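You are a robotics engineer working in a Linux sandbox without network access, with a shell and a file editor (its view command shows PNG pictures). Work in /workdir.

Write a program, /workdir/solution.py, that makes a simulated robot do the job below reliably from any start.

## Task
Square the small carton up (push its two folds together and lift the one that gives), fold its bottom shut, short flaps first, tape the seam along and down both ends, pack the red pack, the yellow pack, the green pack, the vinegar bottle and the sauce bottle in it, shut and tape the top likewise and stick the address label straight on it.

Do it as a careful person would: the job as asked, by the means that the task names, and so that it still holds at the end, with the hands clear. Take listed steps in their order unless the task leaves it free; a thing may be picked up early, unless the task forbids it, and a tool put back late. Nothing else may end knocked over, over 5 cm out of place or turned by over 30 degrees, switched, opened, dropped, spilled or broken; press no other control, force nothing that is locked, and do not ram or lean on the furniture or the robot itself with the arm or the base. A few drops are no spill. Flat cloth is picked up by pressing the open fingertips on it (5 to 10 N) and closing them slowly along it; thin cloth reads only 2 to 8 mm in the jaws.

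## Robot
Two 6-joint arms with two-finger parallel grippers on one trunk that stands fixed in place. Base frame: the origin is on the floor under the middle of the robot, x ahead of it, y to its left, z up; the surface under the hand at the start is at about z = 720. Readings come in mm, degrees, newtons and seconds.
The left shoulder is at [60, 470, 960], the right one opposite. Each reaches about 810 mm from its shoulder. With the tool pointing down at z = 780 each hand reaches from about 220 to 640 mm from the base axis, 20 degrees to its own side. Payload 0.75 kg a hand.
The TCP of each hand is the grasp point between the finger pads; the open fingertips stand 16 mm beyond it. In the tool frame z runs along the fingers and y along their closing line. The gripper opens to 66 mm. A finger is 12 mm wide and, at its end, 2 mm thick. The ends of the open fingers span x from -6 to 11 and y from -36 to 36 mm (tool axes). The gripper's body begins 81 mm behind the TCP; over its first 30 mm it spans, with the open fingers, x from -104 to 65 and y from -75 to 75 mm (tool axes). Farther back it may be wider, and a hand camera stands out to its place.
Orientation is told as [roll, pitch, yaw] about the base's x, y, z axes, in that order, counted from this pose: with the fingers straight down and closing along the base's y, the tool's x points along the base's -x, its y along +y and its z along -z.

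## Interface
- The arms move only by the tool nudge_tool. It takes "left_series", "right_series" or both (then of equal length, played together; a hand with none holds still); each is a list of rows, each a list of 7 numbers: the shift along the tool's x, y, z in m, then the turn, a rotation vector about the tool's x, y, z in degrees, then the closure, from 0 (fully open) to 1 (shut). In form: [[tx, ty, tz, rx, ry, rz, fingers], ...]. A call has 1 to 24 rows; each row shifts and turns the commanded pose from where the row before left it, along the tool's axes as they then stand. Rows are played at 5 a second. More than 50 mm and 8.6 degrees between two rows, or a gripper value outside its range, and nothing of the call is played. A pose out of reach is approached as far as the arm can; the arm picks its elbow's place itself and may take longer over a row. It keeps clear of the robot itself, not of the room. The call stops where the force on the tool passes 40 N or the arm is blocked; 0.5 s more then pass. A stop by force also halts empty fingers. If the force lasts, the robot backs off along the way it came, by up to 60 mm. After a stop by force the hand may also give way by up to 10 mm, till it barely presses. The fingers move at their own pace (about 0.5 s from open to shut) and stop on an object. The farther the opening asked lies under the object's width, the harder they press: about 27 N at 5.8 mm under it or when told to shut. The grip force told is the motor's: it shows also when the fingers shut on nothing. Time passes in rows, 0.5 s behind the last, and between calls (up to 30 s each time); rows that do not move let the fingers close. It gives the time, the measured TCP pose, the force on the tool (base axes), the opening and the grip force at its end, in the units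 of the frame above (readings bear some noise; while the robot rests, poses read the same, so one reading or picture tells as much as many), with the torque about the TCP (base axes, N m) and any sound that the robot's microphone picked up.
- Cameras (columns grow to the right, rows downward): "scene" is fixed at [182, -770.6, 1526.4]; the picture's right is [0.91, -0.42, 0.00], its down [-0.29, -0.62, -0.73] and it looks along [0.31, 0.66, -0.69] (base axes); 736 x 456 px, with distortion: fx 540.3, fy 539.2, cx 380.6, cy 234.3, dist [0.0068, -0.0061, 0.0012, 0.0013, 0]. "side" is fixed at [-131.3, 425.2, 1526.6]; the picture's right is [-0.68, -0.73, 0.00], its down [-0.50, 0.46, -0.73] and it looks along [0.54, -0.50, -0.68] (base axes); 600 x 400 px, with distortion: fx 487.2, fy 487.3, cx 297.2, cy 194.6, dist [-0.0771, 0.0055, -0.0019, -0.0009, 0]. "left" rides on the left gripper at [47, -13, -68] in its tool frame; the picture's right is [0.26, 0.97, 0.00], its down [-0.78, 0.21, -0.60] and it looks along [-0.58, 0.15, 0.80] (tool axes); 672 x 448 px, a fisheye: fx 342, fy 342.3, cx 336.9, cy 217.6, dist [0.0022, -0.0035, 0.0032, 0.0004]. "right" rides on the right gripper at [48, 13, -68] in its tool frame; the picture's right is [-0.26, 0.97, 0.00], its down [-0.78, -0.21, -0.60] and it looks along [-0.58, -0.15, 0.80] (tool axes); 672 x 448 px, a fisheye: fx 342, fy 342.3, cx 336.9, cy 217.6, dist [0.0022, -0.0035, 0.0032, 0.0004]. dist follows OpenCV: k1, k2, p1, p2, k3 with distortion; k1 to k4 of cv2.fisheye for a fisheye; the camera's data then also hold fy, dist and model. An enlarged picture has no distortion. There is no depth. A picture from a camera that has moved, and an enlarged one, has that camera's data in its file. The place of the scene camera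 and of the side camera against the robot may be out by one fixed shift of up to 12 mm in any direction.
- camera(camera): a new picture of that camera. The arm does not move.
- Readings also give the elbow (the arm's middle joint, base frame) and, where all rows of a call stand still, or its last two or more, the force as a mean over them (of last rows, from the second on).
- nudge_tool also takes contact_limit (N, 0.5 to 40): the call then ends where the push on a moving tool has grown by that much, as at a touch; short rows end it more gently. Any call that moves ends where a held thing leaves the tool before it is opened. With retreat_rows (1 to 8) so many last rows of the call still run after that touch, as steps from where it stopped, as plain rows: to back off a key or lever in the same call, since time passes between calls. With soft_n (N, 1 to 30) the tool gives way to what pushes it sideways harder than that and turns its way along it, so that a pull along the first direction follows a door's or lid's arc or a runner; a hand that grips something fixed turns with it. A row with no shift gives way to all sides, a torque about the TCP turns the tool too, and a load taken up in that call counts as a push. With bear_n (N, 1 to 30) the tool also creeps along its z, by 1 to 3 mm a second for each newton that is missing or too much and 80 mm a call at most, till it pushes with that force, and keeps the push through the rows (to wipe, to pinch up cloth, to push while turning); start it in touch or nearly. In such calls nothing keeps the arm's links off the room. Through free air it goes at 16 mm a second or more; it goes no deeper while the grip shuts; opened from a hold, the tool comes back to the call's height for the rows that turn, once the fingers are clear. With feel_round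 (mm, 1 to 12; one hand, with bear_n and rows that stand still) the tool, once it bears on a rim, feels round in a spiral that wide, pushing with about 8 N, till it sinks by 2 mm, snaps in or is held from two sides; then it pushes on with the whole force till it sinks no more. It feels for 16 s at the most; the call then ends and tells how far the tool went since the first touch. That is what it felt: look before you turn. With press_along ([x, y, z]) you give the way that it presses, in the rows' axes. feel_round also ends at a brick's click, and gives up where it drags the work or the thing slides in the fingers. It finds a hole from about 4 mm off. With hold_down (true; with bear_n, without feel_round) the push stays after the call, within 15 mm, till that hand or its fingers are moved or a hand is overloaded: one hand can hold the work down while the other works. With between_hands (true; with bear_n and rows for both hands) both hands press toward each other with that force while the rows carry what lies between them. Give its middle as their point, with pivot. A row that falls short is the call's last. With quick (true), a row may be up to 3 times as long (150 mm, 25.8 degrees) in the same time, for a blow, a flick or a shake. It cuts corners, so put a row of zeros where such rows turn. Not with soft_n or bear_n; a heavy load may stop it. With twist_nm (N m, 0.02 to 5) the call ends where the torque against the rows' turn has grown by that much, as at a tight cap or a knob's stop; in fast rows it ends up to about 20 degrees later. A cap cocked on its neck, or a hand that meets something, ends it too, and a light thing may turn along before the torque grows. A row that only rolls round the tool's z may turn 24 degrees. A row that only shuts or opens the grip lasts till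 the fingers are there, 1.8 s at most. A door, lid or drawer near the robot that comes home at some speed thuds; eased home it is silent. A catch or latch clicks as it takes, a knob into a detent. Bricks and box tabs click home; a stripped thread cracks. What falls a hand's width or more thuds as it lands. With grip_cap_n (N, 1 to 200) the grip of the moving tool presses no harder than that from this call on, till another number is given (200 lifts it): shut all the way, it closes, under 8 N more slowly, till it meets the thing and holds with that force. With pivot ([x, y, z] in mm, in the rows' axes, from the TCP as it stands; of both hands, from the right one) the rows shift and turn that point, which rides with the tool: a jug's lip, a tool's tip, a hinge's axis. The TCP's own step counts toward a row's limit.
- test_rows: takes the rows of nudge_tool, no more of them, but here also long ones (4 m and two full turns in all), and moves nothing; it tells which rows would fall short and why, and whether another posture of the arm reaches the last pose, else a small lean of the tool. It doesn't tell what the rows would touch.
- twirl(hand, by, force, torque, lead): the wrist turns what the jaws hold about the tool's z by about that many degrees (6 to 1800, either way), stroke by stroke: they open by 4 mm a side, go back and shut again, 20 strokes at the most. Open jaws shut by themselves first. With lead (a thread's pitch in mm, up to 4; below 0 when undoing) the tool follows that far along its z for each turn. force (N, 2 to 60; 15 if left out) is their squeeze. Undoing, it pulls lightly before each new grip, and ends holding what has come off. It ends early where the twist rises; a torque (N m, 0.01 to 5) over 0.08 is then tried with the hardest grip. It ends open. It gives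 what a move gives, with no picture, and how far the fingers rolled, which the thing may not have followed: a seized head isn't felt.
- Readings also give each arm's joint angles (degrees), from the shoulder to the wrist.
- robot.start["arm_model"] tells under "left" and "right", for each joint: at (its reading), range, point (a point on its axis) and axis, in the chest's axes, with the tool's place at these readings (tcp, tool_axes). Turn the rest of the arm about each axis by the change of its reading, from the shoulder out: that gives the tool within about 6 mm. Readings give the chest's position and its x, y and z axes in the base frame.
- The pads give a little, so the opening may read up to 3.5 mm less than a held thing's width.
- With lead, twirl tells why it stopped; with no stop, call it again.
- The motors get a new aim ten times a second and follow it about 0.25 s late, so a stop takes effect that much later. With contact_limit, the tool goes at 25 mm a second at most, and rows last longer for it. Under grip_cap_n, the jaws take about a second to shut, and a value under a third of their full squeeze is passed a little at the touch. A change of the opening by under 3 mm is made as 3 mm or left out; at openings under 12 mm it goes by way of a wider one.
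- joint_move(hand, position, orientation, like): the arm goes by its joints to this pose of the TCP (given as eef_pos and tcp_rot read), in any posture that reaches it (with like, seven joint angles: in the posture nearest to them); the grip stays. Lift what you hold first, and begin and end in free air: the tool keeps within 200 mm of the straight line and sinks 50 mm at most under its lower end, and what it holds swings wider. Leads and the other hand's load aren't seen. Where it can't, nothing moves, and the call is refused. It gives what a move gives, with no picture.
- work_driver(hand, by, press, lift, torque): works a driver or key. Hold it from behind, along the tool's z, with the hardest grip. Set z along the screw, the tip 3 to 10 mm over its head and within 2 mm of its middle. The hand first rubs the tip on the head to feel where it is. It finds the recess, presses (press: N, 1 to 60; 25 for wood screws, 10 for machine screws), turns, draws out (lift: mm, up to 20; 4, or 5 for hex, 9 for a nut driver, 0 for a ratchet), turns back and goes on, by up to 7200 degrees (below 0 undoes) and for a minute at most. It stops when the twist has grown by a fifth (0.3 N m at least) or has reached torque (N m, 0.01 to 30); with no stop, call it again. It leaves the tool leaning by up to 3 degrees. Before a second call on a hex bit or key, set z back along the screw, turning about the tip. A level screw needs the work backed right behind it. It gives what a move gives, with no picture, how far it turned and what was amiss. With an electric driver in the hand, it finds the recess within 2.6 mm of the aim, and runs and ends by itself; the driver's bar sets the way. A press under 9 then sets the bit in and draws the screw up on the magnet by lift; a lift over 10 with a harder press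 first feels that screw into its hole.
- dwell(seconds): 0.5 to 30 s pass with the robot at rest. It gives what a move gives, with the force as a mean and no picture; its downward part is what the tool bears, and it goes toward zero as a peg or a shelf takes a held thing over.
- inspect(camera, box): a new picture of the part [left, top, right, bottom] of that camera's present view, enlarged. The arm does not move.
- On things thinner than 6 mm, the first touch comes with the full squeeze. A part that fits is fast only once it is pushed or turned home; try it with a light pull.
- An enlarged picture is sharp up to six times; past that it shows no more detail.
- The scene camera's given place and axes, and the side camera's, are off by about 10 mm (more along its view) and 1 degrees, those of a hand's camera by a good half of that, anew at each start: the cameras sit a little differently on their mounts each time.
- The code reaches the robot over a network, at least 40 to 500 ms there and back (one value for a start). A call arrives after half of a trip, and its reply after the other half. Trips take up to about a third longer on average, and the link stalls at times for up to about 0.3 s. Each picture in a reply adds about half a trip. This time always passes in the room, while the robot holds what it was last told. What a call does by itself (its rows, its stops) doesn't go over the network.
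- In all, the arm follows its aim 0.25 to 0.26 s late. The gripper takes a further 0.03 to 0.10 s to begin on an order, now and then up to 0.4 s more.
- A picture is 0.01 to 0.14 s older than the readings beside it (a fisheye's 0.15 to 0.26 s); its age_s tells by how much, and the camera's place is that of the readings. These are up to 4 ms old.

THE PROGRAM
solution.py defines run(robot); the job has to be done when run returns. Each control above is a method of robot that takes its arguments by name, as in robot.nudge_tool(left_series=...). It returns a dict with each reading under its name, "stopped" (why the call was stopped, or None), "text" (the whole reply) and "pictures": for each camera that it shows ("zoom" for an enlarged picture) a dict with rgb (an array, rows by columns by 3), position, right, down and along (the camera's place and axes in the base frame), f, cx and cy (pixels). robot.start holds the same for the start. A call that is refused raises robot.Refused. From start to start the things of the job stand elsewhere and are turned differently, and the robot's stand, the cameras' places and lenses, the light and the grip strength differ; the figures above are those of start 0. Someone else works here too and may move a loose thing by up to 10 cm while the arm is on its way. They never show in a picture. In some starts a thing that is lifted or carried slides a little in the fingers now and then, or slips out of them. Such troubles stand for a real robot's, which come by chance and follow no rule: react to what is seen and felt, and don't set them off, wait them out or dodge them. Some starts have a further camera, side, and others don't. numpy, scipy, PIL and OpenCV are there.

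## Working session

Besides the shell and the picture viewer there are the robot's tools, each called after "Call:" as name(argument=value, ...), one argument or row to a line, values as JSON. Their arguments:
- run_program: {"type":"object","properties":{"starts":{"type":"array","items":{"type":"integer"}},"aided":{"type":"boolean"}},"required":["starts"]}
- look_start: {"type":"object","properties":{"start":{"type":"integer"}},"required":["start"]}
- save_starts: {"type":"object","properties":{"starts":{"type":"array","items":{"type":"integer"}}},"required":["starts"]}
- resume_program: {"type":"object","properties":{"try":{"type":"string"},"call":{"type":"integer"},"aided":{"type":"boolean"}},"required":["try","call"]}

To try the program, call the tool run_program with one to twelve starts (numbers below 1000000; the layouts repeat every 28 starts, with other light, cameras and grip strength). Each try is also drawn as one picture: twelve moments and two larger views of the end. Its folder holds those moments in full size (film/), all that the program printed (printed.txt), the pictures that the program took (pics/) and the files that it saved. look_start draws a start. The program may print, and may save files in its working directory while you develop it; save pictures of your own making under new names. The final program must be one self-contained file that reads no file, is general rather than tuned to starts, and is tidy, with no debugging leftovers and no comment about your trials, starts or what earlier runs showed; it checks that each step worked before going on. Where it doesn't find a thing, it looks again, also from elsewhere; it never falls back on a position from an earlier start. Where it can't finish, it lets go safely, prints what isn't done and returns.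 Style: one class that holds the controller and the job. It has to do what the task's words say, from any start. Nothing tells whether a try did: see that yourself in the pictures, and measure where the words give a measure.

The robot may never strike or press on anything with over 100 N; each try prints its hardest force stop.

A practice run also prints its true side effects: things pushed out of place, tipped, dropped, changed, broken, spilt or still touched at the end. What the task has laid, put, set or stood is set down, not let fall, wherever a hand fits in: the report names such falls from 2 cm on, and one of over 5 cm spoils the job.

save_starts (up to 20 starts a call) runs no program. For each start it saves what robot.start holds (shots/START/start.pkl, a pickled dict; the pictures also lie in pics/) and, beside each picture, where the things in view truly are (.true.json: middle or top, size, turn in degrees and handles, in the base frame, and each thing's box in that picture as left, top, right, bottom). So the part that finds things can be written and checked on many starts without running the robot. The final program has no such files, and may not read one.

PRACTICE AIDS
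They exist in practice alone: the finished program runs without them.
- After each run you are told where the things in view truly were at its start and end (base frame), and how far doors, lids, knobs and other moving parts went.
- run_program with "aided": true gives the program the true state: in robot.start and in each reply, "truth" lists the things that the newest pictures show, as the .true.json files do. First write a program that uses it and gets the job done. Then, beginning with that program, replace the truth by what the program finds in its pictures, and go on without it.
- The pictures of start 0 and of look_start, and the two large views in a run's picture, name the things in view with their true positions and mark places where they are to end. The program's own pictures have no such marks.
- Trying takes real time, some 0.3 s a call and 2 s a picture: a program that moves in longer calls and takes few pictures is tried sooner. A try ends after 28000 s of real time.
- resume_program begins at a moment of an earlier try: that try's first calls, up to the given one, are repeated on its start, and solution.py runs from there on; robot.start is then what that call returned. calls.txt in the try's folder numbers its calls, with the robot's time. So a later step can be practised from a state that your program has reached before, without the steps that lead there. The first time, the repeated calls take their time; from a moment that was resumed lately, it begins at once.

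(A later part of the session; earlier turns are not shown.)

```bash
cd /workdir; cat src/m_plan.py src/m_sight.py src/m_find.py src/m_hold.py
```

```text
    # ------------------------------------------------------------------ getting about

    def obstacles(self, *but):
        """Blocks for the furniture and for all known things but the named ones."""
        blocks = [ROBOT_STAND] + ([] if 'table' in but else [TABLE_TOP])
        return blocks + [block(T, *self.shapes[name]) for name, T in self.things.items() if name not in but]

    def frame(self, name):
        """A thing's level frame."""
        return level(*self.things[name][:3, 3], yaw_of(self.things[name]))

    def inland(self, points):
        """How far points lie behind the table's near edge."""
        return place(inv(self.things['far side']), points)[..., 0]

    def clearance(self, paths, blocks):
        """Least room along joint paths, at each step, to the blocks and between the arms."""
        rooms = [apart(*(paths.get(h, self.goal[h]) for h in HANDS)) - 5]
        for hand, q in paths.items():
            points = np.concatenate([hand_points(self.opening[hand]), self.held[hand]])
            forearm = arm_balls(hand, q)[0][..., 5:10, :]
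            rooms += [distance(place(forward(hand, q), points), blocks), distance(forearm, blocks, 100.0) - 42]
        return np.min(rooms, axis=0)

    def raised(self, hand, q, height):
        """A posture above the given one, drawn toward the shoulder as far as the reach needs."""
        T = forward(hand, q)
        back = unit([60 - T[0, 3], 470 * SIDE[hand] - T[1, 3], 0])
        for pull in range(0, 160, 20):
            high = inverse(hand, pose(height * Z + pull * back) @ T, np.sign(q[4]))
            if joint_room(high[None]) > 4:
                return high
        return q

    def route(self, postures, blocks):
        """A roomy way through joint space, as a list of postures for all the hands; None if there is none.

        A few plain ways are tried first; then the best of them is bent at random, as long as that helps.
        """
        hands, chance = list(postures), np.random.default_rng(0)

        def judge(stops):
            path = np.concatenate([np.linspace(a, b, 16) for a, b in zip(stops, stops[1:])])
            room = self.clearance({h: path[:, k] for k, h in enumerate(hands)}, blocks)
            gone = np.r_[0, np.cumsum(np.abs(np.diff(path, axis=0)).max(axis=(1, 2)))]
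            lack = np.minimum(22, np.minimum(room[0] + gone, room[-1] + gone[-1] - gone)) - room
            return max(lack.max(), 4) + np.maximum(lack - 4, 0).mean(), room.min() - min(room[0], room[-1], 9), stops

        start, end, best = [self.goal[h] for h in hands], [postures[h] for h in hands], (np.inf,)
        for rest, first, last in sorted(itertools.product((0, 1), (0, 70, 160), (0, 70, 160)), key=np.count_nonzero):
            stops = [start, [self.raised(h, q, first) for h, q in zip(hands, start)], [REST] * len(hands),
                     [self.raised(h, q, last) for h, q in zip(hands, end)], end]
            best = min(best, judge(np.array(stops)[np.flatnonzero([1, first, rest, last, 1])]), key=lambda way: way[0])
            if best[0] < 4.5:
                break
        for spread in np.linspace(12, 3, 250):
            if best[0] < 9:
                break
            stops = best[2].copy()
            if len(stops) < 5:
                k = chance.integers(1, len(stops))
                stops = np.insert(stops, k, (stops[k - 1] + stops[k]) / 2, axis=0)
            k = chance.integers(1, len(stops) - 1)
            stops[k] = np.clip(chance.normal(stops[k], spread), LOW + [10, 10, 22, 10, 10, 10], HIGH - 10)
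            best = min(best, judge(stops), key=lambda way: way[0])
        return [dict(zip(hands, stop)) for stop in best[2][1:]] if best[1] > -3 else None

    def travel(self, targets, opening=None):
        """Brings hands to poses or postures by a clear way."""
        postures = {h: np.asarray(T, float) if np.ndim(T) == 1 else inverse(h, T) for h, T in targets.items()}
        if np.isnan(list(postures.values())).any():
            raise Trouble('a place is out of reach')
        stops = self.route(postures, self.obstacles())
        if stops is None and len(postures) > 1:
            return [self.travel({h: q}, opening) for h, q in
                    sorted(postures.items(), key=lambda item: self.route(dict([item]), self.obstacles()) is None)]
        if stops is None:
            raise Trouble('no clear way for the ' + next(iter(postures)) + ' arm')
        for stop in stops:
            self.swing(stop, opening=opening if stop is stops[-1] else None)

    def settle(self, targets, tolerance=1.0, tries=3):
        """Moves in free air, then takes out what the readings show to be left."""
        self.move(targets, step=12, free=True)
        for _ in range(tries):
            off = {h: T for h, T in targets.items() if gap(self.tool(h), T)[0] > tolerance}
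            if not off:
                break
            self.move(off, free=True)

    def hover(self, name, targets, opening):
        """Brings hands to poses, given in a thing's level frame, and makes sure from there where the thing is."""
        self.travel({h: self.frame(name) @ T for h, T in targets.items()}, opening=dict.fromkeys(targets, opening))
        self.settle({h: self.frame(name) @ T for h, T in targets.items()}, tolerance=2)
        self.confirm(name, *targets)
        return self.frame(name)

    def come_down(self, targets, height, opening):
        """Brings hands to poses in free air from straight above."""
        above = {h: pose(height * Z) @ T for h, T in targets.items()}
        self.travel(above, opening=dict.fromkeys(targets, opening))
        self.settle(above, tolerance=2)
        self.settle(targets, tolerance=2)

    def rest(self, *hands):
        self.travel({h: REST for h in hands or HANDS}, opening={h: OPENING for h in hands or HANDS
                                                                if not len(self.held[h])})
    # ------------------------------------------------------------------ cameras

    def photos(self, *hands):
        """Pictures of the hands' cameras, with the arms at rest."""
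        self.drive({h: [self.goal[h]] for h in hands})
        return [self.view_of(h, self.robot.camera(camera=h)['pictures'][h]) for h in hands]

    def view_of(self, hand, picture):
        given = pose(picture['position'], axes(picture['along'], x=np.array(picture['right'])))
        view = {'rgb': picture['rgb'], 'hand': hand, 'model': picture['model'], 'dist': np.array(picture['dist']),
                'focal': np.array([picture['f'], picture['fy']]), 'centre': np.array([picture['cx'], picture['cy']]),
                'read': self.joints(hand) - self.zero[hand] - BACKLASH * self.sense[hand],
                'seat': inv(self.read_pose(hand)) @ given, 'opening': self.reply[hand + '_width']}
        self.seat[hand] = view['seat']
        view['image'] = past_fingers(self.locate(view))
        return view

    def locate(self, view, slack=0.0):
        """Gives a picture the pose that follows from the present calibration."""
        hand = view['hand']
        view['joints'] = view['read'] + self.zero[hand] + slack
        view['tool'] = forward(hand, view['joints'])
        view['pose'] = view['tool'] @ self.mount[hand] @ view['seat']
        return view

    def calibrate(self, views):
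        """Finds the joints' zero errors and the cameras' seats from points seen in pairs of pictures.

        Each picture also gets a little slack of its own in every joint. Returns the number of
        point pairs that agree with the result.
        """
        found, pairs = [features(view) for view in views], []
        for i, j in itertools.combinations(range(len(views)), 2):
            a, b = matches(found[i], found[j])
            moved = length(a - b) > 6
            if moved.sum() >= 8:
                pairs.append((i, j, sight_lines(views[i], a[moved]), sight_lines(views[j], b[moved])))
        steady = {}
        for hand in HANDS:
            own = [view for view in views if view['hand'] == hand]
            steady[hand] = dict(own[0], grey=np.percentile([v['rgb'].mean(2) for v in own], 70, axis=0).astype('f'))
        spread = np.array(([2, 1, 1, 4, 3, 3] + [5, 5, 5, 0.3, 0.3, 0.3]) * 2 + [0.08] * 6 * len(views))
        state, agreeing = np.zeros(len(spread)), 0
        for tolerance in [30, 20, 14, 10, 7, 5, 3.5, 2.5, 2, 1.5, 1.2, 1, 0.8] + [0.7] * 7:
            effects = self.apply_calibration(views, state)
            normal, gradient, agreeing = np.diag(spread ** -2.0), state / spread ** 2, 0
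            for i, j, a, b in pairs:
                A, B = views[i]['pose'], views[j]['pose']
                a, b, base = a @ A[:3, :3].T, b @ B[:3, :3].T, B[:3, 3] - A[:3, 3]
                e, across = unit(base), np.cross(a, b)
                scale = views[i]['focal'][0] / np.hypot(length(np.cross(a, e)), length(np.cross(b, e)))
                miss = across @ e * scale
                slide = (across - np.outer(across @ e, e)) / length(base)
                rows = (np.hstack([-slide, np.radians(np.cross(a, np.cross(b, e)))]) @ effects[i]
                        + np.hstack([slide, np.radians(np.cross(b, np.cross(e, a)))]) @ effects[j]) * scale[:, None]
                weight = 1 / (1 + (miss / tolerance) ** 2) ** 2 / tolerance ** 2
                normal += rows.T * weight @ rows
                gradient += rows.T @ (weight * miss)
                agreeing += np.sum(np.abs(miss) < 1)
            for hand, first in zip(HANDS, (6, 18)) if tolerance < 2 else ():
                miss, rows = self.finger_misses(steady[hand], 12 if tolerance > 1 else 5)
                weight = 0.5 / (1 + (miss / tolerance / 3) ** 2)
                normal[first:first + 6, first:first + 6] += rows.T * weight @ rows
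                gradient[first:first + 6] += rows.T @ (weight * miss)
            state -= np.linalg.solve(normal, gradient)
        self.apply_calibration(views, state)
        return agreeing

    def apply_calibration(self, views, state):
        """Adopts a calibration and tells how each camera pose changes with each of its numbers."""
        for hand, part in zip(HANDS, state[:24].reshape(2, 12)):
            self.goal[hand] = self.goal[hand] + part[:6] - self.zero[hand]
            self.zero[hand] = part[:6].copy()
            eye = next(view['seat'][:3, 3] for view in views if view['hand'] == hand)
            self.mount[hand] = pose(eye + part[6:9], rot(part[9:])) @ pose(-eye)
        effects = np.zeros((len(views), 6, len(state)))
        for k, view in enumerate(views):
            own, first = slice(24 + 6 * k, 30 + 6 * k), 12 * HANDS.index(view['hand'])
            self.locate(view, state[own])
            J = jacobian(view['hand'], view['joints'], view['pose'][:3, 3])
            effects[k][:, own] = effects[k][:, first:first + 6] = J
            effects[k][:, first + 6:first + 12] = np.kron(np.eye(2), view['tool'][:3, :3])
        return effects

    def finger_misses(self, view, reach):
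        """How far the fingers' outline is drawn from where it is seen, and how the camera's seat changes that."""
        view = dict(view, pose=self.mount[view['hand']] @ view['seat'])
        points, ways = along(np.concatenate([FINGER_OUTLINE, FINGER_OUTLINE[:, ::-1] * [1, -1, 1]]), 3)
        grey, uv, normal = cross_sections(view, view['grey'], points, ways, reach)
        offset, _ = peaks(ndimage.gaussian_filter1d(np.nan_to_num(grey), 1.5, axis=1, order=1))
        arms = np.radians(points - view['pose'][:3, 3])
        changes = [X, Y, Z] + [np.cross(e, arms) for e in (X, Y, Z)]
        return -offset, np.stack([((pixels(view, points - c) - uv) * normal).sum(1) for c in changes], axis=1)

    def viewpoint(self, hand, target, distance, bearing, height):
        """A posture from which a hand's camera sees a point past the fingers, from near the bearing and height asked."""
        tries = np.array(list(itertools.product((0, -20, 20, -40, 40, -70, 70), (0, 15, -12, 30), (1, 0.85, 1.2),
                                                range(-120, 121, 30))))
        turn, rise, far, roll = tries.T
        up = np.minimum(height + rise, 88)
        back = np.column_stack([cos(bearing + turn) * cos(up), sin(bearing + turn) * cos(up), sin(up)])
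        camera = axes(-back, y=X) @ rot(Z, roll) @ rot(X, -14)
        q = inverse(hand, pose(target + distance * far[:, None] * back, camera) @ inv(self.mount[hand] @ self.seat[hand]))
        cost = np.abs(turn) / 2 + np.abs(rise) / 1.5 + 40 * np.abs(far - 1) + length(q - REST) / 12
        order = np.flatnonzero(joint_room(q[:, None]) > 8)
        order = order[np.argsort(cost[order])][:60]
        room = self.clearance({hand: q[order]}, self.obstacles()) if len(order) else np.zeros(1)
        if room.max() < 20:
            return None
        return q[order[np.argmax(room >= min(room.max(), 45))]]

    def look(self, target, distance, bearings, height):
        """Pictures of a point; `bearings` tells for each hand from which side."""
        postures = {h: q for h, bearing in bearings.items()
                    for q in [self.viewpoint(h, target, distance, bearing, height)] if q is not None}
        if len(postures) > 1 and apart(*postures.values()) < 30:
            return [view for h in postures for view in self.look(target, distance, {h: bearings[h]}, height)]
        postures = {h: q for h, q in postures.items() if self.route({h: q}, self.obstacles())}
        if not postures:
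            return []
        self.travel(postures, opening={h: OPENING for h in postures if not len(self.held[h])})
        return self.photos(*postures)
    # ------------------------------------------------------------------ finding things

    def model(self, name, changes=np.zeros(9)):
        if name != 'box':
            return MODELS[name]
        return box_model(self.shear + changes[0], self.flaps + changes[1:].reshape(2, 4))

    def fit(self, name, views, guess, slack, spread=None):
        """A thing's pose near a guess, the changes to its shape, and the support that the pictures give them.

        The thing may shift and turn on the table by about `slack`, or else by `spread` along and about its own axes.
        """
        def placed(numbers):
            return guess @ pose(numbers[:3], rot(numbers[3:6]))

        def shape(numbers):
            return [(colour, place(placed(numbers), part)) for colour, part in self.model(name, numbers[6:])]

        up, loose = np.abs(guess[2, :3]).round(), np.zeros(9)
        if spread is None:
            spread = np.r_[slack * (1 - up) + 2 * up, slack / 2 * up * (name not in BOTTLES)]
        if name == 'box':
            loose = np.r_[5 * (self.flaps.max() < 30), np.interp(self.flaps.ravel(), [20, 50, 80, 89], [2, 8, 4, 0])]
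        corners = np.concatenate([part for _, part in shape(np.zeros(15))])
        numbers, support = fit_outline(best_views(views, corners), shape, np.r_[spread, loose])
        return placed(numbers), numbers[6:], support

    def adopt(self, name, T, changes, support):
        """Believes a fit if the pictures support it well enough."""
        if support < LEAST_SUPPORT[name]:
            return False
        self.things[name] = T
        if name == 'box':
            self.shear, self.flaps = self.shear + changes[0], self.flaps + changes[1:].reshape(2, 4)
        if name in ATTACHED:
            self.things[ATTACHED[name][0]] = T @ pose(ATTACHED[name][1])
        return True

    def find(self, name, views, middle, reach):
        """Searches pictures for a thing within a reach (x, y) of a place, and where it was last seen."""
        if name == 'box':
            return self.find_box(views, reach)
        last = self.things.get(name, level(*middle, TABLE + STANDS_AT.get(name, 0), 0))
        guesses = candidates(views, MODELS[name], last[2, 3], middle, reach, YAWS[name])
        if name in self.things:
            period = ALIKE_AT.get(name, 360)
            guesses = [last] + [T @ level(0, 0, 0, period * round((yaw_of(last) - yaw_of(T)) / period)) for T in guesses]
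        return self.adopt(name, *likeliest([self.fit(name, views, T, 5) for T in guesses], name in self.things))

    def find_box(self, views, reach):
        """Searches for the box, lying or standing in any of the ways that it may now."""
        box, fits = self.things['box'], []
        for roll in self.rolls:
            turned_box = self.box_way(box, (*box[:2, 3], yaw_of(box)), roll, 2)[1][-1]
            R = rot(Z, -yaw_of(box)) @ turned_box[:3, :3]
            bulk = [('card', self.box_points(999) @ R.T * [1, 1, 0.3])]
            guesses = candidates(views, bulk, turned_box[2, 3], box[:2, 3], reach, yaw_of(box) + np.arange(-40, 41, 4), 3)
            fits += [self.fit('box', views, T, 9) for T in [turned_box, *(guesses @ pose(R=R))]]
        return self.adopt('box', *likeliest(fits, len(self.rolls) == 1))

    def look_for(self, name, *hands, about=None):
        """Looks for a thing where it was last seen, from one side after another. Returns the pictures that show it."""
        size, middle = self.shapes[name]
        target, views = place(self.things[name], middle) if about is None else about, []
        for turn, height, far in ((0, 50, 1), (50, 65, 1.1), (-40, 60, 1.25), (20, 78, 1.4)):
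            views += self.look(target, far * (190 + 0.6 * max(size)), {h: SIDE[h] * (92 + turn) for h in hands}, height)
            if len(views) > 1 and self.find(name, views[-3:], target[:2], (130 * far, 130 * far)):
                return views[-3:]
        raise Trouble(f'the {name} is not to be seen')

    def confirm(self, name, *hands):
        """Corrects a thing's place from where the hands are. In doubt it is looked at from farther off."""
        last, postures, openings = self.things[name], {h: self.goal[h] for h in hands}, dict(self.opening)
        if self.find(name, self.photos(*hands), last[:2, 3], (110, 110)) and near(last, self.things[name]):
            return
        self.things[name] = last
        self.look_for(name, *hands)
        if not near(last, self.things[name]):
            raise Trouble(f'the {name} has been moved')
        self.travel(postures, openings)

    def find_table_edge(self, views):
        """The line where the grey floor ends and the coloured table begins."""
        x, y = np.arange(80, 520, 2.0), np.arange(-550, 300, 10.0)
        rgb = seen_at(views, np.stack(np.meshgrid(x, y, [TABLE], indexing='ij'), axis=-1)[:, :, 0])
        rise = ndimage.gaussian_filter1d(vote(np.tanh((rgb[..., 0] - 1.3 * rgb[..., 2]) / 15)), 4, axis=0, order=1)
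        yaws = np.arange(-15, 15.1, 0.5)
        scores = np.array([ndimage.map_coordinates(rise, np.broadcast_arrays(
            (x[:, None] - x[0] - tan(yaw) * y) / 2, np.arange(len(y))), order=1).mean(1) for yaw in yaws])
        k, i = np.unravel_index(scores.argmax(), scores.shape)
        self.things['far side'] = level(x[i], 0, TABLE, yaws[k])

    def find_all(self, views):
        self.find_table_edge(views)
        regions = {'flat carton': ((430, -100), (200, 300)), 'tray': ((450, 250), (220, 280)),
                   'label': ((480, -350), (220, 280)), 'gun': ((500, -450), (220, 280)),
                   'card': (place(self.things['far side'], (400, -270, 0))[:2], (90, 250))}
        for name in (*regions, *PACKS, *BOTTLES):
            middle, reach = regions[name] if name in regions else (self.things['tray'][:2, 3], (160, 160))
            if not self.find(name, views, middle, reach) and name != 'card':
                self.look_for(name, 'left' if middle[1] > 0 else 'right', about=np.r_[middle, TABLE + 50])
    # ------------------------------------------------------------------ holding things

    def seize(self, hand, name, grip, points, widths):
        """Shuts a hand on a thing. `grip` is the tool's pose in its frame; the jaws have to stop within `widths`."""
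        self.drive({hand: [self.goal[hand]] * 5}, opening={hand: 0})
        self.note(('gripped', name, self.reply[hand + '_width']), [hand])
        if not widths[0] <= self.reply[hand + '_width'] <= widths[1]:
            self.drive({hand: [self.goal[hand]] * 4}, opening={hand: 36})
            raise Trouble(f'the {name} is not in the jaws')
        self.taken[hand], self.held[hand] = (name, self.things.pop(name), grip), place(inv(grip), points)

    def put(self, hand, spot, height):
        """Brings what a hand holds down to a spot from a height, sets it down and draws the hand up again."""
        name, _, grip = self.taken[hand]
        self.travel({hand: pose(height * Z) @ spot @ grip})
        self.settle({hand: pose(height * Z) @ spot @ grip})
        self.inhand(hand)
        target = spot @ grip
        self.move({hand: pose(10 * Z) @ target}, step=14, free=True)
        self.settle({hand: pose(8 * Z) @ target})
        self.move({hand: pose(-Z) @ target}, rows=4)
        self.note('down', [hand])
        if self.load[hand][0]:
            self.load[hand] = NO_LOAD
            self.move({hand: target}, rows=2)
        self.drive({hand: [self.goal[hand]] * 4}, opening={hand: OPENING if name == 'gun' else 34})
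        self.forget(hand, spot)
        self.move({hand: pose(24 * Z) @ target}, step=8)
        self.move({hand: pose(max(60, height - 90) * Z) @ target}, step=20, free=True)

    def forget(self, hand, spot):
        """Notes that what a hand held is now at a spot."""
        self.things[self.taken.pop(hand)[0]] = spot
        self.load[hand], self.held[hand] = NO_LOAD, np.zeros((0, 3))

    def put_back(self, hand):
        self.put(hand, self.taken[hand][1], 60)

    def let_go(self):
        """Ends all pushing, draws the hands back and sets down what they hold."""
        steps = [lambda: self.move({h: self.tool(h) for h in HANDS}, rows=3, push=dict.fromkeys(HANDS, NO_PUSH))]
        steps += [lambda h=h: self.draw_back(h) for h in HANDS]
        steps += [lambda h=h: self.put_back(h) for h in self.taken] + [lambda h=h: self.rest(h) for h in HANDS]
        for step in steps:
            try:
                step()
            except (Trouble, self.robot.Refused) as trouble:
                print('While letting go:', trouble)

    def draw_back(self, hand):
        """Takes a hand out of close quarters by the straight way that gives most room."""
        T, bend = self.wanted(hand), np.sign(self.goal[hand][4])
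        ways = [inverse(hand, between(T, pose(far * unit(way)) @ T, 8), bend)
                for far in (70, 35) for way in (Z - T[:3, 2], Z, -T[:3, 2], Z + SIDE[hand] * Y, Z - X)]
        ways = [way for way in ways if joint_room(way) > -8]
        if ways:
            self.drive({hand: max(ways, key=lambda way: self.clearance({hand: way}, self.obstacles()).clip(max=25).sum())})
```

```bash
cd /workdir; cat src/m_square.py src/m_carry.py
```

```text
    # ------------------------------------------------------------------ squaring up

    @staticmethod
    def fold_touch(hand, style, angle, out=0.0, up=0.0):
        """Fingertip and tool pose, in the flat carton's frame, on a fold when the walls stand at an angle.

        Only a fingertip's very edge can start a fold, since a flat face clamps its two layers. The left
        hand backs the lower layer with a corner, turned aside so that its other finger clears the rising wall.
        The style is the place along the folds, the left fold's travel, and which way round the hand is.
        """
        offset, travel, side = style
        angle = np.asarray(angle, float)
        zero = np.zeros(angle.shape)
        start = travel * np.interp(angle, [46, 60, 74, 90], [0, 0.27, 0.63, 1]) - 185
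        if hand == 'left':
            turn, lean, back = (np.interp(angle, [0, 22, 45, 65, 90], v) for v in
                                ([55, 55, 78, 85, 85], [30, 30, 22, 15, 12], [0, 0, 14, 30, 48]))
            tip = np.array([-2, -33.0 * side, 16])
            R = rot(Y, -back) @ rot(Z, side * turn) @ rot(Y, -lean) @ axes(-Z, y=X * side)
            point = [start - out, offset + zero, 1 + 15 * sin(back) + np.interp(angle, [34, 46], [0, 2]) + up]
        else:
            lean, tip = np.interp(angle, [0, 20, 60, 90], [10, 14, 14, 8]), np.array([3, 33.0 * side, 16])
            R = rot(Y, lean) @ axes(-Z, y=X * side)
            point = [start + 220 + 150 * cos(angle) + out, offset + zero, 3.7 + 150 * sin(angle) + up]
        return tip, touching(np.stack(point, axis=-1), R, tip)

    def plan_squaring(self, force):
        """Where the flat carton has to lie, and how to touch its folds, for both hands to fit and push with a force."""
        flat, blocks = self.things['flat carton'], self.obstacles('flat carton', 'table')
        moves = np.array(list(itertools.product(range(-80, 51, 10), range(-80, 61, 20), range(-24, 25, 6))))
        places = flat @ pose(moves * [1, 1, 0], rot(Z, moves[:, 2]))
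        halfway = flat @ pose(moves * [0.5, 0.5, 0], rot(Z, moves[:, 2] / 2))
        rim = block_points((-185, 185), (-143, 143), (5, 6), 20)
        free = np.minimum(distance(place(places, rim), blocks), distance(place(halfway, rim), blocks) + 6)
        effort = length(moves * [1, 1, 3]) / 25 + 6 * moves.any(1)
        angles, out, up = np.array([(2, 8, 80), (2, 8, 0), (22, 0, 0), (46, 0, 0), (65, 0, 0), (90, 0, 0), (135, 0, 0)]).T
        best = (-np.inf,)
        for travel, offset in itertools.product((150, 110), (0, -25, 25, -45, 45)):
            cost = effort + abs(offset) / 12 + (150 - travel) / 40
            worth = np.flatnonzero(((free > 8) & (20 - cost > best[0])) | ~moves.any(1))
            room = distance(place(places[worth], along([[(travel - 295, w, 106) for w in (-143, 143)]], 20)[0]), blocks)
            sides = {}
            for hand in HANDS:
                tips, paths = zip(*[self.fold_touch(hand, (offset, travel, side), angles, out, up) for side in (1, -1)])
                scores = ease(hand, places[worth, None, None] @ paths, hand_points(OPENING, 8), blocks)
                room, sides[hand] = np.minimum(room, scores.max(1)), 1 - 2 * scores.argmax(1)
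                q = np.nan_to_num(inverse(hand, places[worth] @ paths[0][1]))
                room = np.minimum(room, 20 + 4 * (self.strength(hand, q, places[worth, :3, 0], TIP) - force))
                room = np.minimum(room, self.inland(place(places[worth] @ paths[0][1], tips[0])))
            for k, score in enumerate(np.minimum(room, 20) + 3 * np.minimum(room - 2, 0) - cost[worth]):
                if score > best[0]:
                    best = (score, room[k], places[worth[k]], {h: (offset, travel, int(sides[h][k])) for h in HANDS})
        return best[1:]

    def slide_carton(self, target):
        """Presses on the flat carton with both hands and draws it to another place."""
        flat, blocks = self.things['flat carton'], self.obstacles('flat carton', 'table')
        way = np.concatenate([[pose(50 * Z) @ flat, flat], between(flat, target, 12), [pose(50 * Z) @ target]])
        paths = {}
        for hand in HANDS:
            s = SIDE[hand]
            presses = [touching((-s * u, w, 10), axes(-Z + s * X * tan(lean), y=Y * flip), TIP) for lean in (0, 18, 32)
                       for u, w in ((100, 0), (130, -30), (70, -30), (130, -90)) for flip in (1, -1)]
            options = way @ np.array(presses)[:, None]
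            paths[hand] = options[np.minimum(ease(hand, options, hand_points(OPENING, 8), blocks), 25).argmax()]
        self.hover('flat carton', {h: inv(flat) @ paths[h][0] for h in HANDS}, OPENING)
        if gap(flat, self.things['flat carton'])[0] > 8:
            return
        self.move({h: pose(6 * Z) @ paths[h][1] for h in HANDS}, step=15, free=True)
        self.move({h: paths[h][1] for h in HANDS}, rows=3, push={h: (-9 * Z, TIP) for h in HANDS})
        drag = {h: 5 * unit(paths[h][-2, :3, 3] - paths[h][1, :3, 3]) for h in HANDS}
        self.follow({h: paths[h][2:5] for h in HANDS}, push={h: (drag[h] - 9 * Z, TIP) for h in HANDS})
        self.follow({h: paths[h][5:-1] for h in HANDS})
        self.move({h: paths[h][-2] for h in HANDS}, rows=2, push={h: (-6 * Z, TIP) for h in HANDS})
        self.move({h: paths[h][-1] for h in HANDS}, step=12, push={h: NO_PUSH for h in HANDS})
        self.things['flat carton'] = target

    def open_sleeve(self, styles, height):
        """Pushes the folds together, lifts the right one and works the creases. False if it stays flat."""
        above = {h: self.fold_touch(h, styles[h], 2, 8, 80)[1] for h in HANDS}
        flat = self.hover('flat carton', above, OPENING)
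        u, tips, level_of = flat[:3, 0], {h: self.fold_touch(h, styles[h], 0)[0] for h in HANDS}, {}

        def at(angle, out=0.0, up=0.0, hands=HANDS):
            return {h: flat @ self.fold_touch(h, styles[h], angle, out, up + level_of.get(h, 0))[1] for h in hands}

        def squeeze(force):
            return {h: (force * (SIDE[h] * u - 0.17 * Z * (h == 'left' and force > 9)), tips[h]) for h in HANDS}

        def tip(hand):
            return place(inv(flat) @ self.tool(hand), tips[hand])

        self.settle(at(2, 8, 25))
        self.settle(at(2, 8, 6))
        self.move({**at(2, 8, -5, ['left']), **at(2, 8, -13, ['right'])}, step=4)
        level_of = {'left': tip('left')[2] - 1, 'right': tip('right')[2] + height}
        self.move(at(2, 8, 7), free=True)
        self.settle({**at(2, 7, 1.5, ['left']), **at(2, 7, 0, ['right'])}, tolerance=0.7)
        self.move(at(2), rows=4, push=squeeze(2))
        self.note('touch')
        self.move(at(2), rows=3, push=squeeze(10))
        self.note(2)
        self.move(at(8), rows=4)
        self.move(at(8), rows=4, push=squeeze(26))
        self.note(8)
        for angle, force in ((15, 26), (24, 22), (34, 15)):
            self.move(at(angle), rows=5, push=squeeze(force))
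            self.note(angle)
            if not -15 < length(tip('right') - tip('left')) - 220 - 150 * cos(angle) < 15:
                self.move(at(4, 8, 60), rows=8, step=8, push={h: NO_PUSH for h in HANDS})
                return False
        for angle, force in ((46, 9), (60, 5), (74, 3), (88, 2)):
            self.move(at(angle), rows=5, step=8, push=squeeze(force))
            self.note(angle)
        self.move(at(88, 0, -6, ['right']), rows=4, push={'right': (-2 * u - 7 * Z, tips['right'])})
        self.move(at(88, 25, 20, ['left']), step=12, push={'left': NO_PUSH})
        self.move(at(60, 10, 190, ['left']))
        self.move(at(60, 60, 230, ['left']))
        self.follow(at(np.linspace(92, 137, 14), 0, -2, ['right']), push={'right': (-u - 3 * Z, tips['right'])})
        self.note(135)
        self.take(self.robot.dwell(seconds=9))
        self.follow(at(np.arange(135, 89, -5), 5, 4, ['right']), push={'right': NO_PUSH})
        self.move(at(90, 22, 14, ['right']), step=10)
        self.move(at(90, 22, 70, ['right']))
        del self.things['flat carton']
        self.things['box'] = flat @ pose((styles['left'][1] - 75, 0, 76.6), rot(X, -90))
        return True

    def square_up(self):
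        for height, force in ((0, 20), (1.5, 23), (-1, 25), (3, 25)):
            for _ in range(4):
                _, place_for_it, styles = self.plan_squaring(force); print('plan',round(_),place_for_it[:2,3],round(yaw_of(place_for_it)),styles)
                if np.allclose(place_for_it, self.things['flat carton']):
                    break
                self.slide_carton(place_for_it)
                self.look_for('flat carton', *HANDS)
            else:
                raise Trouble('the flat carton does not slide')
            if self.open_sleeve(styles, height):
                self.look_for('box', *HANDS)
                return
            self.look_for('flat carton', *HANDS)
        raise Trouble('the carton stays flat')
    # ------------------------------------------------------------------ carrying the box between the hands

    def upper_end(self):
        """Which end of the standing box is up: 0 for its top, 1 for its bottom."""
        return int(self.things['box'][2, 2] < 0)

    def note_flaps(self, short, long):
        """Notes the angles at which the upper flaps now stand, and the room that the box then takes."""
        self.flaps[self.upper_end()] = short, short, long, long
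        top, bottom = np.interp(self.flaps[:, 2:].min(1), [20, 50, 85], [144, 122, 70])
        self.shapes['box'] = ((226, 156, top + bottom), (0, 0, (top - bottom) / 2))

    def box_points(self, spacing):
        size, middle = np.array(self.shapes['box'])
        return block_points(*np.column_stack([middle - size / 2, middle + size / 2]), spacing)

    def box_way(self, box, goal, turn, n):
        """Level frames and box poses on the way to (x, y, yaw), rolled about u by `turn`, just clear of the table."""
        k = np.r_[0, np.linspace(0, 1, n), 1]
        start = np.r_[box[:2, 3], yaw_of(box)]
        track = start + np.outer(k, np.array(goal) - start)
        frames = pose(track * [1, 1, 0], rot(Z, track[:, 2]))
        turns = rot(X, turn * k) @ rot(Z, -start[2]) @ box[:3, :3]
        depth = -(self.box_points(999) @ np.swapaxes(turns, 1, 2))[..., 2].min(1)
        frames[:, 2, 3] = TABLE + depth + np.r_[0, [16] * n, 0]
        return frames, frames @ pose(R=turns), k

    @staticmethod
    def end_touch(hand, grip, turn, k):
        """Tool poses in the box's level frame for a hand that presses on an end wall while the box rolls."""
        lean, first, last = grip[:3]
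        inward, rise = SIDE[hand] * X, 30 * (Z + (turn != 0) * rot(X, -turn) @ Z) + (hand == 'right') * 3 * Z
        R = rot(X, first + (last - first) * k) @ axes(sin(lean) * inward - cos(lean) * Z, x=-inward)
        return touching(rot(X, turn * k) @ rise - 113.5 * inward, R, END_TIP)

    def plan_carry(self, box, goal, turn, least=0):
        """The room that there is for a carry and, if that is more than `least`, the best grips.

        The left hand rolls the box on two fingertips, set aslant so that they also keep it square; the
        right one is a pivot. Both lean far out, where their rubber pads touch the card. A grip is the
        lean, the slant at the beginning and at the end, and the wrist's bend.
        """
        frames, boxes, k = self.box_way(box, goal, turn, 7)
        room = distance(place(boxes, self.box_points(30)), self.obstacles('box', 'table'))[1:].min() + 5
        room = min(room, self.inland(frames[-1, :3, 3]) - 65)
        slants = itertools.product((0, -30, 25), repeat=2) if turn else [(a, a) for a in (0, 20, -20, 35)]
        choices = {'left': [(lean, slant - turn / 2, slant + turn / 2) for lean in (65, 58)
                            for slant in (-15, 0, -30, 15, -45)],
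                   'right': [(lean, *slant) for slant in slants for lean in (58, 64, 54)]}
        grips, own, blocks = {}, block(np.eye(4), *self.shapes['box']), self.obstacles('box')
        self.dbg={'box':round(room)}
        for hand in HANDS:
            if room <= least:
                break
            tools = frames @ np.array([self.end_touch(hand, grip, turn, k) for grip in choices[hand]])
            points = hand_points(0 if turn and hand == 'right' else OPENING, 30)
            clear = pose(-20 * SIDE[hand] * frames[[0, -1], :3, 0] + 40 * Z) @ tools[:, [0, -1]]
            paths = np.concatenate([clear[:, :1], tools, clear[:, 1:]], axis=1)
            scores = np.minimum([ease(hand, paths, points, blocks, bend) for bend in (1, -1)],
                                distance(place((inv(boxes) @ tools)[:, 1::3], points), [own]).min(1) + 20).T
            self.dbg[hand]=round(scores.max())
            best = np.minimum(scores, 22).argmax()
            grips[hand], room = (*choices[hand][best // 2], 1 - 2 * int(best % 2)), min(room, scores.max())
        return room, grips

    def carry(self, goal, turn):
        """Takes the box between the hands, rolls it and sets it down at (x, y, yaw)."""
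        room, grips = self.plan_carry(self.things['box'], goal, turn)
        print('carry', goal, turn, round(room), grips)
        if room <= 0:
            raise Trouble('there is no room to turn the carton')
        openings = {'left': OPENING, 'right': 0 if turn else OPENING}
        self.travel({h: inverse(h, self.frame('box') @ pose((-20 * SIDE[h], 0, 40))
                                @ self.end_touch(h, grips[h], turn, np.zeros(())), grips[h][3]) for h in HANDS}, openings)
        self.confirm('box', *HANDS)
        frames, boxes, k = self.box_way(self.things['box'], goal, turn, 25 if turn else 13)
        tools = {h: frames @ self.end_touch(h, grips[h], turn, k) for h in HANDS}

        def at(i, out=0.0, up=0.0):
            return {h: pose(up * Z - out * SIDE[h] * frames[i, :3, 0]) @ tools[h][i] for h in HANDS}

        def squeeze(i, force):
            return {h: (SIDE[h] * force * frames[i, :3, 0], END_TIP) for h in HANDS}

        self.move(at(0, 20), free=True)
        self.settle(at(0, 8))
        self.move(at(0), rows=3, push=squeeze(0, 2))
        self.move(at(0), rows=4, push=squeeze(0, 14))
        self.note('squeezed')
        self.rolls = sorted({0, turn})
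        self.move(at(1, up=4), rows=4)
        self.note('lifted')
        for i in range(2, len(k) - 1, 6):
            self.follow({h: pose(4 * Z) @ tools[h][i:i + 6] for h in HANDS}, push=squeeze(i + 5, 14))
            self.note(i, frame=frames[i + 5])
        self.move(at(-1, up=-2), rows=6)
        self.note('down', frame=frames[-1])
        self.move(at(-1), rows=4, push=squeeze(-1, 0))
        self.move(at(-1, 20), step=7)
        self.move(at(-1, 20, 40), free=True)
        self.things['box'], self.rolls = boxes[-1], sorted({0, -turn})
        self.look_for('box', *HANDS)
        self.rolls = [0]
        if gap(self.things['box'], boxes[-1])[1] > 45:
            raise Trouble('the carton slipped')

    def plan_rolls(self, turn, goal):
        """The room for bringing the box to (x, y, yaw), rolled by `turn`, and the carries: one, or two with a stop."""
        box = self.things['box']
        best = (self.plan_carry(box, goal, turn)[0] + 4 if abs(turn) < 180 else 0, [(goal, turn)])
        stops = itertools.product((30, 60, 0, 90, -30), (0, 40, -40), (-80, -65, -50))
        pairs = ((-90, -90), (90, 90)) if abs(turn) == 180 else {(turn, 0), (0, turn)}
        for turns, (dx, dy, yaw) in itertools.product(pairs, stops):
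            if best[0] > 14:
                break
            stop = np.r_[(box[:2, 3] + goal[:2]) / 2 + (dx, dy), yaw]
            room = self.plan_carry(box, stop, turns[0], best[0])[0]
            if room > best[0]:
                room = min(room, self.plan_carry(self.box_way(box, stop, turns[0], 2)[1][-1], goal, turns[1], best[0])[0])
            if room > best[0]:
                best = (room, [(stop, turns[0]), (goal, turns[1])])
        return best

    def station_room(self, frames):
        """How well the hands, the gun and the box itself fit in if the box is worked on in these level frames."""
        frames, blocks, gunless = frames[:, None], self.obstacles('box'), self.obstacles('box', 'gun')
        feet = place(frames[:, 0], block_points((-113, 113), (-78, 78), (0, 0), 26))
        feet[..., 2] = TABLE + 12
        guns, hand = self.gun_on_box(sum(TAPE_WAY.values(), [])), hand_points(OPENING, 18)
        stowing = [pose((u, w, z), rot(Y, tilt) @ rot(Z, -90)) @ self.top_grip(name, lean, offset)
                   for name, (u, w, tilt, lean, offset) in STOWAGE.items() for z in (-64, 158)]
        ways = [(h, stroke) for h in HANDS for stroke in self.flap_strokes(h)]
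        ways += [('left', [pose(50 * Z) @ T, T]) for T in (self.hold_touch(90), self.side_hold())]
        ways += [('right', guns @ self.gun_grip(52))]
        ways += [('right', stowing[k:k + 2]) for k in range(0, 10, 2) if frames[0, 0, 2, 3] < TABLE + 100]
        rooms = [ease(h, frames @ np.array(way), hand, gunless if len(way) > 9 else blocks)
                 for h, way in ways]
        return np.min(rooms + [distance(feet, self.obstacles('box', 'table')) + 4, self.inland(frames[:, 0, :3, 3]) - 72,
                               distance(place(frames @ guns, GUN_POINTS), gunless[:1] + gunless[2:]).min(1) + 14], axis=0)

    def stations(self, height):
        """Places (x, y, yaw) to work on a box whose middle is at a height, best first, and the room at each.

        The upright box stands more to the right, which leaves room beside it for handing the goods over.
        """
        places = np.array(list(itertools.product(range(325, 431, 15), range(-175, -54, 15), (-45, -41, -36))), float)
        rooms = self.station_room(pose(places * [1, 1, 0] + height * Z, rot(Z, places[:, 2])))
        order = np.argsort(-rooms + (height < TABLE + 100) * np.maximum(places[:, 1] + 135, 0) / 5)
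        return places[order], rooms[order]

    def shift_box(self, turn, places, rooms):
        """Carries the box to the first of the places that it can well be brought to, or else to the best."""
        best, tried = (0, None), []
        for goal, room in zip(places, rooms):
            if room > best[0] + 2 and best[0] < 6 and all(length(goal[:2] - other) > 25 for other in tried):
                tried.append(goal[:2])
                way_room, carries = self.plan_rolls(turn, goal)
                best = max(best, (min(room, way_room), carries), key=lambda way: way[0])
        if not best[1]:
            raise Trouble('there is no room to work on the carton')
        print('station',best[1][-1][0],round(best[0]))
        for goal, turn in best[1]:
            self.carry(goal, turn)

    def bring_to_station(self):
        """Shifts the standing box if it stands where the hands do not fit in."""
        for _ in range(2):
            here = self.station_room(self.frame('box')[None])[0]
            places, rooms = self.stations(self.things['box'][2, 3]) if here < 4 else (None, [0])
            print('room',round(here),round(rooms[0]))
            if here > rooms[0] - 6:
                return
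            self.shift_box(0, places, rooms)

    def stand_box(self, up):
        """Stands the box at a work place with its top up (1) or down (-1)."""
        top = (inv(self.frame('box')) @ self.things['box'])[:3, 2]
        turn = 90 * round(wrap(90 * up - atan(top[2], top[1])) / 90)
        size, middle = self.shapes['box']
        if turn:
            self.shift_box(turn, *self.stations(TABLE + size[2] / 2 - up * middle[2]))
```

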